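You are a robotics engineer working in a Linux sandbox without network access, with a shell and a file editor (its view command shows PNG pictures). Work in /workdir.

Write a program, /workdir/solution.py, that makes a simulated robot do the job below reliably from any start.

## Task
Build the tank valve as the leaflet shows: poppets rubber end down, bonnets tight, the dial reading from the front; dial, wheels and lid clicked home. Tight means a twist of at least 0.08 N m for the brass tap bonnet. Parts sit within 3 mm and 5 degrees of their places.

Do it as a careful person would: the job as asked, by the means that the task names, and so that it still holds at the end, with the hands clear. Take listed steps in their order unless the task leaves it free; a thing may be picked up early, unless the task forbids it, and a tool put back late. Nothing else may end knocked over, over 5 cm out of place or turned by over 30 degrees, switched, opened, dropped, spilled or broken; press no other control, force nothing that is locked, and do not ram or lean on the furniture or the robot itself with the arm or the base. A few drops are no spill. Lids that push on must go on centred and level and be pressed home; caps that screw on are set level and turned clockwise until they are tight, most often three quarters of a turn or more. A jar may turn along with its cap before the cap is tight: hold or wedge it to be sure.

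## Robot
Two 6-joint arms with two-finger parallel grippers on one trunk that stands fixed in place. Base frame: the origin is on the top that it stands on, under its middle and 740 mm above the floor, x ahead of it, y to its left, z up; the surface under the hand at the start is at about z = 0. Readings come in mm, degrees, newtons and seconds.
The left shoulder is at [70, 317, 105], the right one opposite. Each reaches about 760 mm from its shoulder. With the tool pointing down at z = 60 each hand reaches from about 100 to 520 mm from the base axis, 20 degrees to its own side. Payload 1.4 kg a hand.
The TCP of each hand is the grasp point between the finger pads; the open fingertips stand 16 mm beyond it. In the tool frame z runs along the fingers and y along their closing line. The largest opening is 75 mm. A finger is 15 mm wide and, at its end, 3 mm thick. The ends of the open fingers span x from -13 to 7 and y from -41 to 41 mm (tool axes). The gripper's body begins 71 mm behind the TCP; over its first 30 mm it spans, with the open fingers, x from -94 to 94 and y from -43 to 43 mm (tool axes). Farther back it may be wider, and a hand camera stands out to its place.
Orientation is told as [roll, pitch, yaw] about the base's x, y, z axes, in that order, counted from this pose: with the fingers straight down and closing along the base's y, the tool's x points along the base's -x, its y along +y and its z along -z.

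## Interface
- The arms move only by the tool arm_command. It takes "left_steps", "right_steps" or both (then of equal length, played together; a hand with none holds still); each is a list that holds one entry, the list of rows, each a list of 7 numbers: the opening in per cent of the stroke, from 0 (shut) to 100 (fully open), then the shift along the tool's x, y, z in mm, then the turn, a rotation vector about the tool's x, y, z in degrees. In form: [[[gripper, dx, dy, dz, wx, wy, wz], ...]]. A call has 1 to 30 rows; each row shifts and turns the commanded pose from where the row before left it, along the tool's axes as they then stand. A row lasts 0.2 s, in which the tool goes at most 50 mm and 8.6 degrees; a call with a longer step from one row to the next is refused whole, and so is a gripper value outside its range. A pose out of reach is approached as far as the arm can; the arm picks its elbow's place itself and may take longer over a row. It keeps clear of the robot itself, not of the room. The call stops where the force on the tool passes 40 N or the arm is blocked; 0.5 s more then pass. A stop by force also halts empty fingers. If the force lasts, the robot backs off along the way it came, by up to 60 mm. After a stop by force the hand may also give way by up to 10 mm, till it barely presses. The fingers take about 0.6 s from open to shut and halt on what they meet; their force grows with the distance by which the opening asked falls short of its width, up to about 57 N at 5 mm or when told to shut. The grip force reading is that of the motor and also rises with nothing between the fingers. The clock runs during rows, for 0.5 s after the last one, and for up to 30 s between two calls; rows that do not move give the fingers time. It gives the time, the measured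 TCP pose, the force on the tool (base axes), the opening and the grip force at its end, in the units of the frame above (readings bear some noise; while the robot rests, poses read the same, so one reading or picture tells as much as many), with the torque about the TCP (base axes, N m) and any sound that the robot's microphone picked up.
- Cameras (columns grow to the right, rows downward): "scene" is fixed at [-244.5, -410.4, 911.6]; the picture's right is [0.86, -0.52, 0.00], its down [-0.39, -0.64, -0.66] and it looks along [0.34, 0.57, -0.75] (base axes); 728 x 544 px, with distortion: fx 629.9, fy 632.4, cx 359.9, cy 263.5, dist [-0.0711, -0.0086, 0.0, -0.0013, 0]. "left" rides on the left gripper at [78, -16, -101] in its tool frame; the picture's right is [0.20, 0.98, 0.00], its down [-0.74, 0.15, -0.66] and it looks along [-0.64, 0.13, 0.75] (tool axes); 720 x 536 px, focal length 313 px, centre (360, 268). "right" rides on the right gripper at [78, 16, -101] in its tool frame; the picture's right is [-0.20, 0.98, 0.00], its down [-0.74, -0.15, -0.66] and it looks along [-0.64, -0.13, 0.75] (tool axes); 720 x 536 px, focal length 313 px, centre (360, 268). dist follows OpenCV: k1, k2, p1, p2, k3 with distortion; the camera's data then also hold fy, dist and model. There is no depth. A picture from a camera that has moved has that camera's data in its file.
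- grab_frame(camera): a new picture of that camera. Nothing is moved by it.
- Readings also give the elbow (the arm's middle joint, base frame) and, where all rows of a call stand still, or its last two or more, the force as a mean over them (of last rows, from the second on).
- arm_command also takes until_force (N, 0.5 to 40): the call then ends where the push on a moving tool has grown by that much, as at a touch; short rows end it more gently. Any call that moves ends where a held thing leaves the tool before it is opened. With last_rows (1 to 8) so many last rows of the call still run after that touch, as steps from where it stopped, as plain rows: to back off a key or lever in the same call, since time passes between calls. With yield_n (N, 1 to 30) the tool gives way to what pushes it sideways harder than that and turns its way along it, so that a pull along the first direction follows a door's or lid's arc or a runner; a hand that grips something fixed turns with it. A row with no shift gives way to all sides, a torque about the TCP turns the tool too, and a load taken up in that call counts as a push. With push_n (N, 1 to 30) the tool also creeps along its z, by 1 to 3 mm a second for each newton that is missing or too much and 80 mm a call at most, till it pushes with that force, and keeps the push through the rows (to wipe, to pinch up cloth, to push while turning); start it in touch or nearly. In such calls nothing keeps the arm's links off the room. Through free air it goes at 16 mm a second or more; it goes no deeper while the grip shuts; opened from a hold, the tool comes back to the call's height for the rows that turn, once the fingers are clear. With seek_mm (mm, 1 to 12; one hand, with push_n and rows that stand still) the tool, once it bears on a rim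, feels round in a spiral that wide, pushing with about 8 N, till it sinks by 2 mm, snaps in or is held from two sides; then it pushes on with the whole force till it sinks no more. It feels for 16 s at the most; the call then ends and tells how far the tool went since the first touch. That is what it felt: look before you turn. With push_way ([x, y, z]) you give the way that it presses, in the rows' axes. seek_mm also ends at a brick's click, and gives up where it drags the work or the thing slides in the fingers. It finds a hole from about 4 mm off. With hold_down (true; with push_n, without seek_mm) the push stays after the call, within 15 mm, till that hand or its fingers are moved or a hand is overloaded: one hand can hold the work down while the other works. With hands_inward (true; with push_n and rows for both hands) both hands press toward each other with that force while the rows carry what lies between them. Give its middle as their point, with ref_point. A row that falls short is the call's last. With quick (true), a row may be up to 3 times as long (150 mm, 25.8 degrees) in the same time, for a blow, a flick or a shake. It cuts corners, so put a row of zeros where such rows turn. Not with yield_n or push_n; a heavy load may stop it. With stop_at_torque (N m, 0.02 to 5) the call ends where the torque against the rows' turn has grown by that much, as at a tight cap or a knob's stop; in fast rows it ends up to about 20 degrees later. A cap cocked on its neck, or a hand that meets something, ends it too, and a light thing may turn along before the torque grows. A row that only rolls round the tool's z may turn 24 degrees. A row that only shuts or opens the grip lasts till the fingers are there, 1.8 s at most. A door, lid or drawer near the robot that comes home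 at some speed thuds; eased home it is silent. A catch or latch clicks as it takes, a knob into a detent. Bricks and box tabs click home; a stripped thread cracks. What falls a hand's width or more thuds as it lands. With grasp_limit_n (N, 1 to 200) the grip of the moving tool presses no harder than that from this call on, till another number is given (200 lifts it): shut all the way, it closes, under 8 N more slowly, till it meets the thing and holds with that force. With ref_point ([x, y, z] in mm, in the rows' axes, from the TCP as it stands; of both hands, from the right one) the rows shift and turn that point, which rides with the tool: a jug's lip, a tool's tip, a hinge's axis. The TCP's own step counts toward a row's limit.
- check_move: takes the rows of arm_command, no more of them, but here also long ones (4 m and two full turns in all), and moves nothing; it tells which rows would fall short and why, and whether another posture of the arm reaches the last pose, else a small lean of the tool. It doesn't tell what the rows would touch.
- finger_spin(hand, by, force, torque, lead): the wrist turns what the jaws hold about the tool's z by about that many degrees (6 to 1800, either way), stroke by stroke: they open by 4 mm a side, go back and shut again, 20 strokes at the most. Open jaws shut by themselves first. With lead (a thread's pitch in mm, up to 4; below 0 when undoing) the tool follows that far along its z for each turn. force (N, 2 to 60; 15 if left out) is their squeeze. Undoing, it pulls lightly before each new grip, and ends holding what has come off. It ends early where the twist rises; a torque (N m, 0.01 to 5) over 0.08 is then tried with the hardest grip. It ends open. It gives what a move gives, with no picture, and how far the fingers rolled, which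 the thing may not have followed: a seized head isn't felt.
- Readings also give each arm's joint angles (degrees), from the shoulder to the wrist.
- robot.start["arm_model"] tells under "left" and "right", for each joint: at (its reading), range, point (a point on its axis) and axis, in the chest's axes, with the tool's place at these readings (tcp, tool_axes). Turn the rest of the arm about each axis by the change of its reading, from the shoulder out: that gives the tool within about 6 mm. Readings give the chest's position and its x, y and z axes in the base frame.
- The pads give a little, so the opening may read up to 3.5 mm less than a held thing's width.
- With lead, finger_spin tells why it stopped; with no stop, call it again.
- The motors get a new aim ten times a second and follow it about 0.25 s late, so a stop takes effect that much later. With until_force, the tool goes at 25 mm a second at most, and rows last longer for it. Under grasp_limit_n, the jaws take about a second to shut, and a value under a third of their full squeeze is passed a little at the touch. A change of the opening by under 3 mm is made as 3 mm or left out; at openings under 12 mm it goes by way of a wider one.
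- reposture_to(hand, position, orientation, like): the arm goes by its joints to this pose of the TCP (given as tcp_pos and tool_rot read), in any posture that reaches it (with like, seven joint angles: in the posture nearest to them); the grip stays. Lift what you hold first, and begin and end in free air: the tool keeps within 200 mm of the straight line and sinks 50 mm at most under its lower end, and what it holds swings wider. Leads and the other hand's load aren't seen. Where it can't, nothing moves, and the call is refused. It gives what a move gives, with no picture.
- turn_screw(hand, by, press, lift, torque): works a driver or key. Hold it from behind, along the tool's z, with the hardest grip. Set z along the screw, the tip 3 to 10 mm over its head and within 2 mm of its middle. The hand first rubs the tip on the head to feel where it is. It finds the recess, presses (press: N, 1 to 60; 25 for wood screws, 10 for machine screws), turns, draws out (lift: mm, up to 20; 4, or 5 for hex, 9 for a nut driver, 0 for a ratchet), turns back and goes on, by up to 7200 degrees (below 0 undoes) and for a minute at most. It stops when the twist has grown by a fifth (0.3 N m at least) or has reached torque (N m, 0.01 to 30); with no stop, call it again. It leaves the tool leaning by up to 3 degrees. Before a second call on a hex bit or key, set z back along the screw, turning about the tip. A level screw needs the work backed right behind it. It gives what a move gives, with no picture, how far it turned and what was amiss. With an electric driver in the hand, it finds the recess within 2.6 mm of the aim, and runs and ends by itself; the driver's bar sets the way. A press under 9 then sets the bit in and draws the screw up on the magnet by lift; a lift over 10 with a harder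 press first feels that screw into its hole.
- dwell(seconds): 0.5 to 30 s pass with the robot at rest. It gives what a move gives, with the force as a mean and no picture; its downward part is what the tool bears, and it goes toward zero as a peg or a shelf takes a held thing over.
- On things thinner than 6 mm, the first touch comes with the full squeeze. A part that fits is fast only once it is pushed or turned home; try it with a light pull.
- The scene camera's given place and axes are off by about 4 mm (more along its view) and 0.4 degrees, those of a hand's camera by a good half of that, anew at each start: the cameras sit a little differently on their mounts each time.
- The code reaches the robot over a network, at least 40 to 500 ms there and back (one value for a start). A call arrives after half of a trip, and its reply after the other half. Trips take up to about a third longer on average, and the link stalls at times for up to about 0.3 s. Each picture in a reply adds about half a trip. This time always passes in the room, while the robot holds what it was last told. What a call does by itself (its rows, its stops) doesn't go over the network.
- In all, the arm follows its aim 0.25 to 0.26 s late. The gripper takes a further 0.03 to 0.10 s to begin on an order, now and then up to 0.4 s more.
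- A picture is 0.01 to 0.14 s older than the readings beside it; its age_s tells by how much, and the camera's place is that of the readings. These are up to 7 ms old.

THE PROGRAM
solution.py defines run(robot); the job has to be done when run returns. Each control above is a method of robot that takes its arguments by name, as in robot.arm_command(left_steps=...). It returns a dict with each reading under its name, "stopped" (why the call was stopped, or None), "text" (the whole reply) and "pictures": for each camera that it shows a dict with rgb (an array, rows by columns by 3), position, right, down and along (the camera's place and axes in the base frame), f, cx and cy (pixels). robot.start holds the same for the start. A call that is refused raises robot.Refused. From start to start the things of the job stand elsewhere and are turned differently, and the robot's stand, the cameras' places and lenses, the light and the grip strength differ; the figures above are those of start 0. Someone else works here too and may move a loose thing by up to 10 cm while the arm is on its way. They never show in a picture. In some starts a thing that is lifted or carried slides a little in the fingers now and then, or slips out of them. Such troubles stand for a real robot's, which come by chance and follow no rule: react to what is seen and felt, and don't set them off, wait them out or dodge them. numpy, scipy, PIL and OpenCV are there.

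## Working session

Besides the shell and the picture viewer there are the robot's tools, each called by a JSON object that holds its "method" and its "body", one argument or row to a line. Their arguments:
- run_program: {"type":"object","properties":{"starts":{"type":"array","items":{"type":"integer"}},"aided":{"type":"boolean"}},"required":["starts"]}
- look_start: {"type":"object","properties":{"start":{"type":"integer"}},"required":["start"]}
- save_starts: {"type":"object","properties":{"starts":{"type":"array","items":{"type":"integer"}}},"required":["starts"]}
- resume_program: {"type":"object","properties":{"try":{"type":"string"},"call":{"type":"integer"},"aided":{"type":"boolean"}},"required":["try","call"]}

Start 0 reads:
clock: 0.0
left_tcp_pos: [158.1, 538.8, 125.8]
left_tool_rot: [0.4, 0.3, 0.0]
left_contact_force: [0.8, 0.7, -0.5]
left_wrist_torque: [0.0, 0.01, -0.03]
left_grip_width: 75.0
left_grasp_force: 0.0
left_joint angles: [-59.0, 1.2, 0.0, 103.3, 75.4, 90.5, -58.9]
left_elbow: [72.9, 322.0, 368.9]
right_tcp_pos: [397.9, -298.2, 131.0]
right_tool_rot: [0.1, 0.0, -0.3]
right_contact_force: [0.2, 0.4, -0.8]
right_wrist_torque: [0.01, -0.01, 0.0]
right_grip_width: 75.0
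right_grasp_force: 0.1
right_joint angles: [0.2, 24.8, 0.0, 72.9, 82.3, 89.9, 0.4]
right_elbow: [191.0, -299.9, 345.1]
chest position: [-0.0, -0.0, 105.0]
chest axes: [[1.0, 0.0, 0.0], [0.0, 1.0, 0.0], [0.0, 0.0, 1.0]]
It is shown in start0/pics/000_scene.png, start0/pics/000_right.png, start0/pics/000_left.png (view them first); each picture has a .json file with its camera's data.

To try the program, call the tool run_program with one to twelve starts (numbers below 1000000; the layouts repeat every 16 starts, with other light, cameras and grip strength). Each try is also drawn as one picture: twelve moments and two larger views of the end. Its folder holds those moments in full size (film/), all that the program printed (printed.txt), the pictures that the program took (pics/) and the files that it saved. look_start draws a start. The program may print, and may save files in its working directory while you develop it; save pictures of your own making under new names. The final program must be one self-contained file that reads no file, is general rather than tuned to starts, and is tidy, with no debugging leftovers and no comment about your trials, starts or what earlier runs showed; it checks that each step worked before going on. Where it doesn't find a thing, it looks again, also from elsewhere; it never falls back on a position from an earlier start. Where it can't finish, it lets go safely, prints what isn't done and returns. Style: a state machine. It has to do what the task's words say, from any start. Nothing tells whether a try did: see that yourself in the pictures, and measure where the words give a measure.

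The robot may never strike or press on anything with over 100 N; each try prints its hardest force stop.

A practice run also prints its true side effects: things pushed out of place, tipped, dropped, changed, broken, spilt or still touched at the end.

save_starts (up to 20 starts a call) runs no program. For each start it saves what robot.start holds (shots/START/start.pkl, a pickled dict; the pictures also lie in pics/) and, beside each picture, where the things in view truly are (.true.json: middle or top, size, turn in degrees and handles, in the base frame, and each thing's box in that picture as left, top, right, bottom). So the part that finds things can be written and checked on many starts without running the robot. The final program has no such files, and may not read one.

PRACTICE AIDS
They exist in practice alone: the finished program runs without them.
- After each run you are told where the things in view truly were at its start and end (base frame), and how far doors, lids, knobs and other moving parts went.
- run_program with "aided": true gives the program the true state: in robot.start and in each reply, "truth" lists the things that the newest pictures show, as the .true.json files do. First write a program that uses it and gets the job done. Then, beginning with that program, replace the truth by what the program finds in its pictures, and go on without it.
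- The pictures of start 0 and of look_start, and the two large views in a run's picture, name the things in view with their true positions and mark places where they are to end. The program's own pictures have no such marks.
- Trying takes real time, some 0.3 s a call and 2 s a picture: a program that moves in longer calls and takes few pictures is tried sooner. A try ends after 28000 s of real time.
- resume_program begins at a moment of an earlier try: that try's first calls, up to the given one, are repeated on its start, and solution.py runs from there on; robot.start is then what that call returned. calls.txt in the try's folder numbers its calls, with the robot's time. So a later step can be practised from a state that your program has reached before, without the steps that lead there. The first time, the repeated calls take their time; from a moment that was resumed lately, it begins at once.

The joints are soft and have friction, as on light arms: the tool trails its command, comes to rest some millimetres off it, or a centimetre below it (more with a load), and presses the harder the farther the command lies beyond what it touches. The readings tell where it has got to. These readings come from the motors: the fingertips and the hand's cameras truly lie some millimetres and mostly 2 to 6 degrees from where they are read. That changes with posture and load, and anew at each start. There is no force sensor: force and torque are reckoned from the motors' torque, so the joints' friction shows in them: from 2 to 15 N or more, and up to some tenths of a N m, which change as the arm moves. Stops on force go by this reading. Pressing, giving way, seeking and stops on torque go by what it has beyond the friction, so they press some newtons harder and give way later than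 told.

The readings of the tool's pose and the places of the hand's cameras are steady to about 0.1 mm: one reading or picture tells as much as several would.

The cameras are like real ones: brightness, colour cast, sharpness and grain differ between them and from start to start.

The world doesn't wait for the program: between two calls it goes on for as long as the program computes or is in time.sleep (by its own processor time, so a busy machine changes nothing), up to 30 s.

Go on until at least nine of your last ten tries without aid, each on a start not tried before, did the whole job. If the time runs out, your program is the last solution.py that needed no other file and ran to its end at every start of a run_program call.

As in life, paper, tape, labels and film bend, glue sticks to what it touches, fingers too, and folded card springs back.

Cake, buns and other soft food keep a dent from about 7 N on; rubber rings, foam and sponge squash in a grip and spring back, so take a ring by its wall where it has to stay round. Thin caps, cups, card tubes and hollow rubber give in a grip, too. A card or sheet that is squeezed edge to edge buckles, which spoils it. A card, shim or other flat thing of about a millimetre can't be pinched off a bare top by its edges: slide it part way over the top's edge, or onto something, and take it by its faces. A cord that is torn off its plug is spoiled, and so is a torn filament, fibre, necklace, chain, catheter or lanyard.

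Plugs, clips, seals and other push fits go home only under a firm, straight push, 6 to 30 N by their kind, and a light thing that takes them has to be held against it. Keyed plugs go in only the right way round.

```bash
cd /workdir && ls -laR . | head -100 && nproc && free -g && python3 -c "import numpy, scipy, cv2, PIL; print(numpy.__version__, scipy.__version__, cv2.__version__, PIL.__version__)"; python3 --version
```

```text
.:
total 16
drwxr-xr-x  4 agent agent 4096 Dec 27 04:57 .
drwxr-xr-x 22 root  root  4096 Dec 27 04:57 ..
drwxr-xr-x  2 agent agent 4096 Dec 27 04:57 pics
drwxr-xr-x  3 agent agent 4096 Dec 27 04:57 start0

./pics:
total 8
drwxr-xr-x 2 agent agent 4096 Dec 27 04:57 .
drwxr-xr-x 4 agent agent 4096 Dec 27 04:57 ..

./start0:
total 12
drwxr-xr-x 3 agent agent 4096 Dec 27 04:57 .
drwxr-xr-x 4 agent agent 4096 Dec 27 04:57 ..
drwxr-xr-x 2 agent agent 4096 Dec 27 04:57 pics

./start0/pics:
total 1460
drwxr-xr-x 2 agent agent   4096 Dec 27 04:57 .
drwxr-xr-x 3 agent agent   4096 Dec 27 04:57 ..
-rw-r--r-- 1 agent agent    194 Jan  1  1970 000_left.json
-rw-r--r-- 1 agent agent 430919 Jan  1  1970 000_left.png
-rw-r--r-- 1 agent agent    195 Jan  1  1970 000_right.json
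-rw-r--r-- 1 agent agent 518470 Jan  1  1970 000_right.png
-rw-r--r-- 1 agent agent    274 Jan  1  1970 000_scene.json
-rw-r--r-- 1 agent agent 516921 Jan  1  1970 000_scene.png
2
               total        used        free      shared  buff/cache   available
Mem:               3           0           3           0           0           3
Swap:              0           0           0
2.3.5 1.16.1 4.12.0 12.3.0
Python 3.13.15
```

View /workdir/start0/pics/000_scene.png

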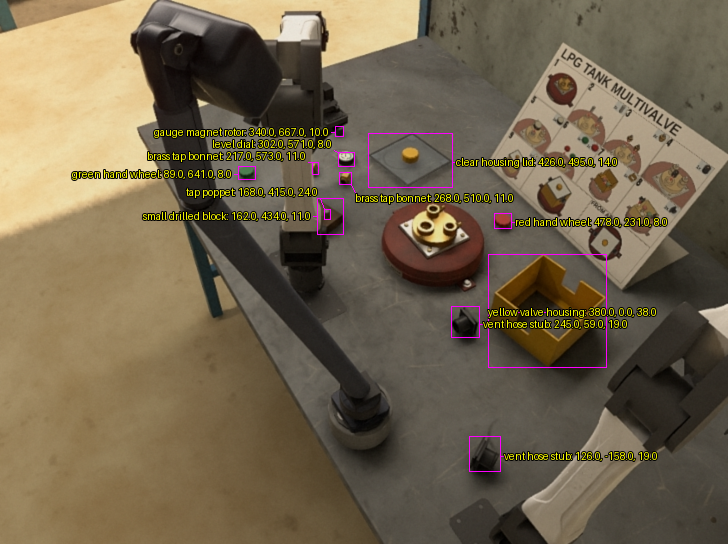

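View /workdir/start0/pics/000_right.png

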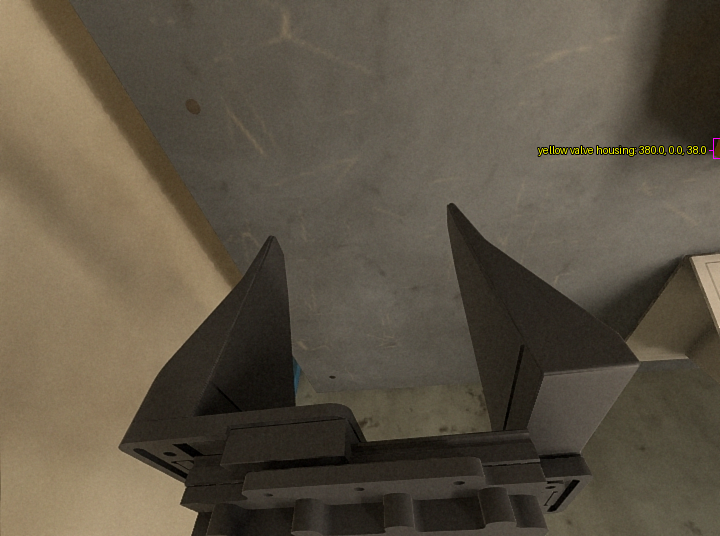

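View /workdir/start0/pics/000_left.png

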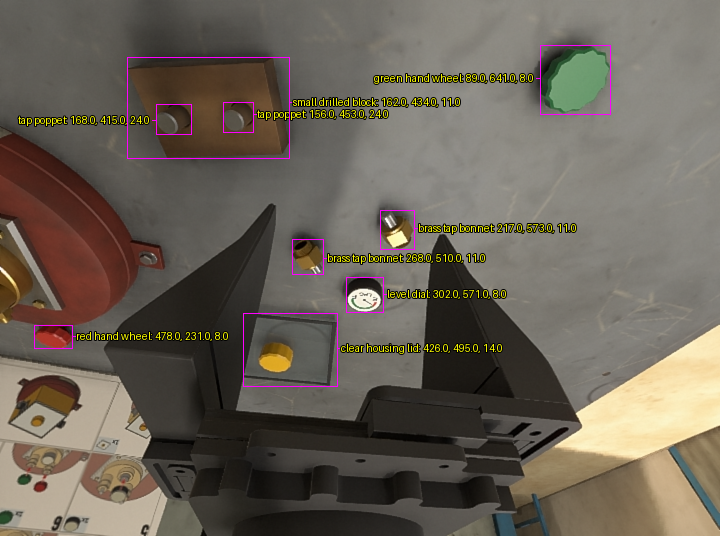

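{"method": "save_starts", "body": {
  "starts": [0,1,2,3,4,5,6,7,8,9,10,11,12,13,14,15]
}}

```text
shots/0: start.pkl, pics/000_scene.true.json, pics/000_right.true.json, pics/000_left.true.json
shots/1: start.pkl, pics/000_scene.true.json, pics/000_right.true.json, pics/000_left.true.json
shots/2: start.pkl, pics/000_scene.true.json, pics/000_right.true.json, pics/000_left.true.json
shots/3: start.pkl, pics/000_scene.true.json, pics/000_right.true.json, pics/000_left.true.json
shots/4: start.pkl, pics/000_scene.true.json, pics/000_right.true.json, pics/000_left.true.json
shots/5: start.pkl, pics/000_scene.true.json, pics/000_right.true.json, pics/000_left.true.json
shots/6: start.pkl, pics/000_scene.true.json, pics/000_right.true.json, pics/000_left.true.json
shots/7: start.pkl, pics/000_scene.true.json, pics/000_right.true.json, pics/000_left.true.json
shots/8: start.pkl, pics/000_scene.true.json, pics/000_right.true.json, pics/000_left.true.json
shots/9: start.pkl, pics/000_scene.true.json, pics/000_right.true.json, pics/000_left.true.json
shots/10: start.pkl, pics/000_scene.true.json, pics/000_right.true.json, pics/000_left.true.json
shots/11: start.pkl, pics/000_scene.true.json, pics/000_right.true.json, pics/000_left.true.json
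shots/12: start.pkl, pics/000_scene.true.json, pics/000_right.true.json, pics/000_left.true.json
shots/13: start.pkl, pics/000_scene.true.json, pics/000_right.true.json, pics/000_left.true.json
shots/14: start.pkl, pics/000_scene.true.json, pics/000_right.true.json, pics/000_left.true.json
shots/15: start.pkl, pics/000_scene.true.json, pics/000_right.true.json, pics/000_left.true.json
```

```bash
cd /workdir && cat start0/pics/*.json; ls -R shots | head -40
```

```text
{"position": [82.1, 521.5, 227.2], "right": [-0.2031, 0.9791, 0.0065], "down": [0.7413, 0.1494, 0.6543], "along": [0.6398, 0.1377, -0.7561], "f": 313.0, "cx": 360.0, "cy": 268.0, "age_s": 0.027}{"position": [320.0, -281.9, 232.7], "right": [0.2076, 0.9782, 0.002], "down": [0.7368, -0.1578, 0.6574], "along": [0.6433, -0.135, -0.7536], "f": 313.0, "cx": 360.0, "cy": 268.0, "age_s": 0.036}{"position": [-244.5, -410.4, 911.6], "right": [0.8565, -0.5161, 0.0], "down": [-0.3879, -0.6436, -0.6598], "along": [0.3405, 0.5651, -0.7515], "f": 629.9, "cx": 359.9, "cy": 263.5, "fy": 632.4, "dist": [-0.0711, -0.0086, 0.0, -0.0013, 0], "model": "radial", "age_s": 0.099}shots:
0
1
10
11
12
13
14
15
2
3
4
5
6
7
8
9

shots/0:
pics
start.pkl

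shots/0/pics:
000_left.json
000_left.png
000_left.true.json
000_right.json
000_right.png
000_right.true.json
000_scene.json
000_scene.png
000_scene.true.json

shots/1:
pics
start.pkl

shots/1/pics:
000_left.json
000_left.png
```

```bash
cd /workdir && cat shots/0/pics/000_scene.true.json; echo; cat shots/0/pics/000_left.true.json; echo; python3 -c "
import pickle
s=pickle.load(open('shots/0/start.pkl','rb'))
for k,v in s.items():
    if k=='pictures':
        for c,p in v.items():
            print(c,{a:(b if a!='rgb' else b.shape) for a,b in p.items()})
    else: print(k,':',v)
"
```

```text
{"time_s": 0.0, "things": [{"name": "tap poppet", "centre": [156.0, 453.0, 24.0], "size": [12.0, 12.0, 28.0], "yaw": -73.0, "tilt": 0, "foot_top_z": [10.0, 38.0]}, {"name": "tap poppet", "centre": [168.0, 415.0, 24.0], "size": [12.0, 12.0, 28.0], "yaw": -73.0, "tilt": 0, "foot_top_z": [10.0, 38.0], "box": [324, 209, 330, 219]}, {"name": "gauge magnet rotor", "centre": [340.0, 667.0, 10.0], "size": [20.0, 20.0, 20.0], "yaw": -47.0, "tilt": 0, "foot_top_z": [0.0, 20.0], "box": [335, 126, 343, 136]}, {"name": "yellow valve housing", "centre": [380.0, 0.0, 38.0], "size": [136.0, 136.0, 76.0], "yaw": -169.0, "tilt": 0, "foot_top_z": [0.0, 76.0], "box": [488, 254, 606, 367]}, {"name": "vent hose stub", "centre": [245.0, 59.0, 19.0], "size": [32.0, 40.0, 38.0], "yaw": 179.0, "tilt": 0, "foot_top_z": [0.0, 38.0], "box": [451, 306, 479, 337]}, {"name": "vent hose stub", "centre": [126.0, -158.0, 19.0], "size": [32.0, 40.0, 38.0], "yaw": -62.0, "tilt": 0, "foot_top_z": [0.0, 38.0], "box": [469, 436, 500, 471]}, {"name": "brass tap bonnet", "centre": [268.0, 510.0, 11.0], "size": [22.0, 25.0, 32.0], "yaw": 38.0, "tilt": 90, "foot_top_z": [0.0, 22.0], "box": [339, 172, 351, 184]}, {"name": "red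 hand wheel", "centre": [478.0, 231.0, 8.0], "size": [34.0, 34.0, 16.0], "yaw": -73.0, "tilt": 0, "foot_top_z": [0.0, 16.0], "box": [494, 213, 511, 228]}, {"name": "brass tap bonnet", "centre": [217.0, 573.0, 11.0], "size": [22.0, 25.0, 32.0], "yaw": -135.0, "tilt": 90, "foot_top_z": [0.0, 22.0], "box": [312, 162, 318, 174]}, {"name": "green hand wheel", "centre": [89.0, 641.0, 8.0], "size": [34.0, 34.0, 16.0], "yaw": -93.0, "tilt": 0, "foot_top_z": [0.0, 16.0], "box": [238, 166, 255, 179]}, {"name": "level dial", "centre": [302.0, 571.0, 8.0], "size": [36.0, 36.0, 15.0], "yaw": -82.0, "tilt": 0, "foot_top_z": [0.0, 15.0], "box": [338, 152, 354, 166]}, {"name": "clear housing lid", "centre": [426.0, 495.0, 14.0], "size": [136.0, 136.0, 27.0], "yaw": -82.0, "tilt": 0, "foot_top_z": [0.0, 27.0], "box": [368, 133, 452, 187]}, {"name": "small drilled block", "centre": [162.0, 434.0, 11.0], "size": [80.0, 52.0, 22.0], "yaw": -73.0, "tilt": 0, "foot_top_z": [0.0, 22.0], "box": [317, 198, 343, 234]}]}
{"time_s": 0.0, "things": [{"name": "tap poppet", "centre": [156.0, 453.0, 24.0], "size": [12.0, 12.0, 28.0], "yaw": -73.0, "tilt": 0, "foot_top_z": [10.0, 38.0], "box": [223, 102, 253, 132]}, {"name": "tap poppet", "centre": [168.0, 415.0, 24.0], "size": [12.0, 12.0, 28.0], "yaw": -73.0, "tilt": 0, "foot_top_z": [10.0, 38.0], "box": [156, 104, 191, 134]}, {"name": "gauge magnet rotor", "centre": [340.0, 667.0, 10.0], "size": [20.0, 20.0, 20.0], "yaw": -47.0, "tilt": 0, "foot_top_z": [0.0, 20.0]}, {"name": "yellow valve housing", "centre": [380.0, 0.0, 38.0], "size": [136.0, 136.0, 76.0], "yaw": -169.0, "tilt": 0, "foot_top_z": [0.0, 76.0]}, {"name": "vent hose stub", "centre": [245.0, 59.0, 19.0], "size": [32.0, 40.0, 38.0], "yaw": 179.0, "tilt": 0, "foot_top_z": [0.0, 38.0]}, {"name":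 "vent hose stub", "centre": [126.0, -158.0, 19.0], "size": [32.0, 40.0, 38.0], "yaw": -62.0, "tilt": 0, "foot_top_z": [0.0, 38.0]}, {"name": "brass tap bonnet", "centre": [268.0, 510.0, 11.0], "size": [22.0, 25.0, 32.0], "yaw": 38.0, "tilt": 90, "foot_top_z": [0.0, 22.0], "box": [292, 239, 323, 274]}, {"name": "red hand wheel", "centre": [478.0, 231.0, 8.0], "size": [34.0, 34.0, 16.0], "yaw": -73.0, "tilt": 0, "foot_top_z": [0.0, 16.0], "box": [34, 325, 72, 348]}, {"name": "brass tap bonnet", "centre": [217.0, 573.0, 11.0], "size": [22.0, 25.0, 32.0], "yaw": -135.0, "tilt": 90, "foot_top_z": [0.0, 22.0], "box": [380, 210, 414, 249]}, {"name": "green hand wheel", "centre": [89.0, 641.0, 8.0], "size": [34.0, 34.0, 16.0], "yaw": -93.0, "tilt": 0, "foot_top_z": [0.0, 16.0], "box": [540, 45, 610, 114]}, {"name": "level dial", "centre": [302.0, 571.0, 8.0], "size": [36.0, 36.0, 15.0], "yaw": -82.0, "tilt": 0, "foot_top_z": [0.0, 15.0], "box": [346, 277, 383, 312]}, {"name": "clear housing lid", "centre": [426.0, 495.0, 14.0], "size": [136.0, 136.0, 27.0], "yaw": -82.0, "tilt": 0, "foot_top_z": [0.0, 27.0], "box": [243, 313, 337, 386]}, {"name": "small drilled block", "centre": [162.0, 434.0, 11.0], "size": [80.0, 52.0, 22.0], "yaw": -73.0, "tilt": 0, "foot_top_z": [0.0, 22.0], "box": [127, 57, 289, 158]}]}
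stopped : None
text : clock: 0.0
left_tcp_pos: [158.1, 538.8, 125.8]
left_tool_rot: [0.4, 0.3, 0.0]
left_contact_force: [0.8, 0.7, -0.5]
left_wrist_torque: [0.0, 0.01, -0.03]
left_grip_width: 75.0
left_grasp_force: 0.0
left_joint angles: [-59.0, 1.2, 0.0, 103.3, 75.4, 90.5, -58.9]
left_elbow: [72.9, 322.0, 368.9]
right_tcp_pos: [397.9, -298.2, 131.0]
right_tool_rot: [0.1, 0.0, -0.3]
right_contact_force: [0.2, 0.4, -0.8]
right_wrist_torque: [0.01, -0.01, 0.0]
right_grip_width: 75.0
right_grasp_force: 0.1
right_joint angles: [0.2, 24.8, 0.0, 72.9, 82.3, 89.9, 0.4]
right_elbow: [191.0, -299.9, 345.1]
chest position: [-0.0, -0.0, 105.0]
chest axes: [[1.0, 0.0, 0.0], [0.0, 1.0, 0.0], [0.0, 0.0, 1.0]]
clock : 0.0
left_tcp_pos : [158.1, 538.8, 125.8]
left_tool_rot : [0.4, 0.3, 0.0]
left_contact_force : [0.8, 0.7, -0.5]
left_wrist_torque : [0.0, 0.01, -0.03]
left_grip_width : 75.0
left_grasp_force : 0.0
left_joint angles : [-59.0, 1.2, 0.0, 103.3, 75.4, 90.5, -58.9]
left_elbow : [72.9, 322.0, 368.9]
right_tcp_pos : [397.9, -298.2, 131.0]
right_tool_rot : [0.1, 0.0, -0.3]
right_contact_force : [0.2, 0.4, -0.8]
right_wrist_torque : [0.01, -0.01, 0.0]
right_grip_width : 75.0
right_grasp_force : 0.1
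right_joint angles : [0.2, 24.8, 0.0, 72.9, 82.3, 89.9, 0.4]
right_elbow : [191.0, -299.9, 345.1]
chest position : [-0.0, -0.0, 105.0]
chest axes : [[1.0, 0.0, 0.0], [0.0, 1.0, 0.0], [0.0, 0.0, 1.0]]
scene {'position': array([-244.5, -410.4,  911.6]), 'right': array([ 0.8565, -0.5161,  0.    ]), 'down': array([-0.3879, -0.6436, -0.6598]), 'along': array([ 0.3405,  0.5651, -0.7515]), 'f': 629.9, 'cx': 359.9, 'cy': 263.5, 'fy': 632.4, 'dist': array([-0.0711, -0.0086,  0.    , -0.0013,  0.    ]), 'model': 'radial', 'age_s': 0.099, 'rgb': (544, 728, 3)}
right {'position': array([ 320. , -281.9,  232.7]), 'right': array([0.2076, 0.9782, 0.002 ]), 'down': array([ 0.7368, -0.1578,  0.6574]), 'along': array([ 0.6433, -0.135 , -0.7536]), 'f': 313.0, 'cx': 360.0, 'cy': 268.0, 'age_s': 0.036, 'rgb': (536, 720, 3)}
left {'position': array([ 82.1, 521.5, 227.2]), 'right': array([-0.2031,  0.9791,  0.0065]), 'down': array([0.7413, 0.1494, 0.6543]), 'along': array([ 0.6398,  0.1377, -0.7561]), 'f': 313.0, 'cx': 360.0, 'cy': 268.0, 'age_s': 0.027, 'rgb': (536, 720, 3)}
arm_model : {'left': {'at': [-58.98, 1.19, 0.0, 103.32, 75.36, 90.46, -58.94], 'range': [[-148.0, 173.0], [-88.0, 118.0], [0.0, 0.0], [2.0, 175.0], [-88.0, 88.0], [2.0, 178.0], [-118.0, 118.0]], 'point': [[60.0, 300.0, -40.9], [70.3, 317.1, 0.0], [70.3, 317.1, 0.0], [73.2, 321.8, 264.0], [203.1, 538.0, 260.7], [223.5, 572.0, 186.8], [203.0, 538.4, 151.4]], 'axis': [[0.0, 0.0, -1.0], [-0.857, 0.5153, 0.0], [0.0, 0.0, 0.0], [-0.857, 0.5153, 0.0], [-0.857, 0.5153, 0.0], [0.5153, 0.857, 0.0024], [0.0057, -0.0062, 1.0]], 'slides': [False, False, False, False, False, False, False], 'tcp': [158.2, 539.1, 20.7], 'tool_axes': [[-1.0, -0.0007, 0.0057], [-0.0006, 1.0, 0.0062], [-0.0057, 0.0062, -1.0]]}, 'right': {'at': [0.19, 24.84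, 0.0, 72.88, 82.27, 89.87, 0.44], 'range': [[-148.0, 173.0], [-88.0, 118.0], [0.0, 0.0], [2.0, 175.0], [-88.0, 88.0], [2.0, 178.0], [-118.0, 118.0]], 'point': [[60.0, -300.0, -40.9], [80.0, -299.9, 0.0], [80.0, -299.9, 0.0], [190.9, -299.5, 239.6], [441.7, -298.7, 266.2], [481.3, -298.6, 192.2], [441.8, -298.7, 156.9]], 'axis': [[0.0, 0.0, 1.0], [-0.0032, 1.0, 0.0], [0.0, 0.0, 0.0], [-0.0032, 1.0, 0.0], [-0.0032, 1.0, 0.0], [-1.0, -0.0032, -0.0002], [0.0002, 0.0023, -1.0]], 'slides': [False, False, False, False, False, False, False], 'tcp': [397.8, -298.2, 25.9], 'tool_axes': [[-1.0, 0.0044, -0.0002], [0.0044, 1.0, 0.0023], [0.0002, 0.0023, -1.0]]}}
```

```bash
cd /workdir && mkdir -p v && python3 -c "
import cv2,numpy as np
for g in range(4):
    ims=[cv2.imread(f'shots/{i}/pics/000_scene.png') for i in range(g*4,g*4+4)]
    print([i.shape for i in ims])
    ims=[cv2.resize(i,(728,544)) for i in ims]
    cv2.imwrite(f'v/scene{g}.png',np.vstack([np.hstack(ims[:2]),np.hstack(ims[2:])]))
im=cv2.imread('shots/0/pics/000_scene.png')
cv2.imwrite('v/leaf.png',cv2.resize(im[30:300,480:728],None,fx=4,fy=4,interpolation=cv2.INTER_CUBIC))
"
```

```text
[(544, 728, 3), (544, 728, 3), (544, 728, 3), (544, 728, 3)]
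[(544, 728, 3), (544, 728, 3), (544, 728, 3), (544, 728, 3)]
[(544, 728, 3), (544, 728, 3), (544, 728, 3), (544, 728, 3)]
[(544, 728, 3), (544, 728, 3), (544, 728, 3), (544, 728, 3)]
```

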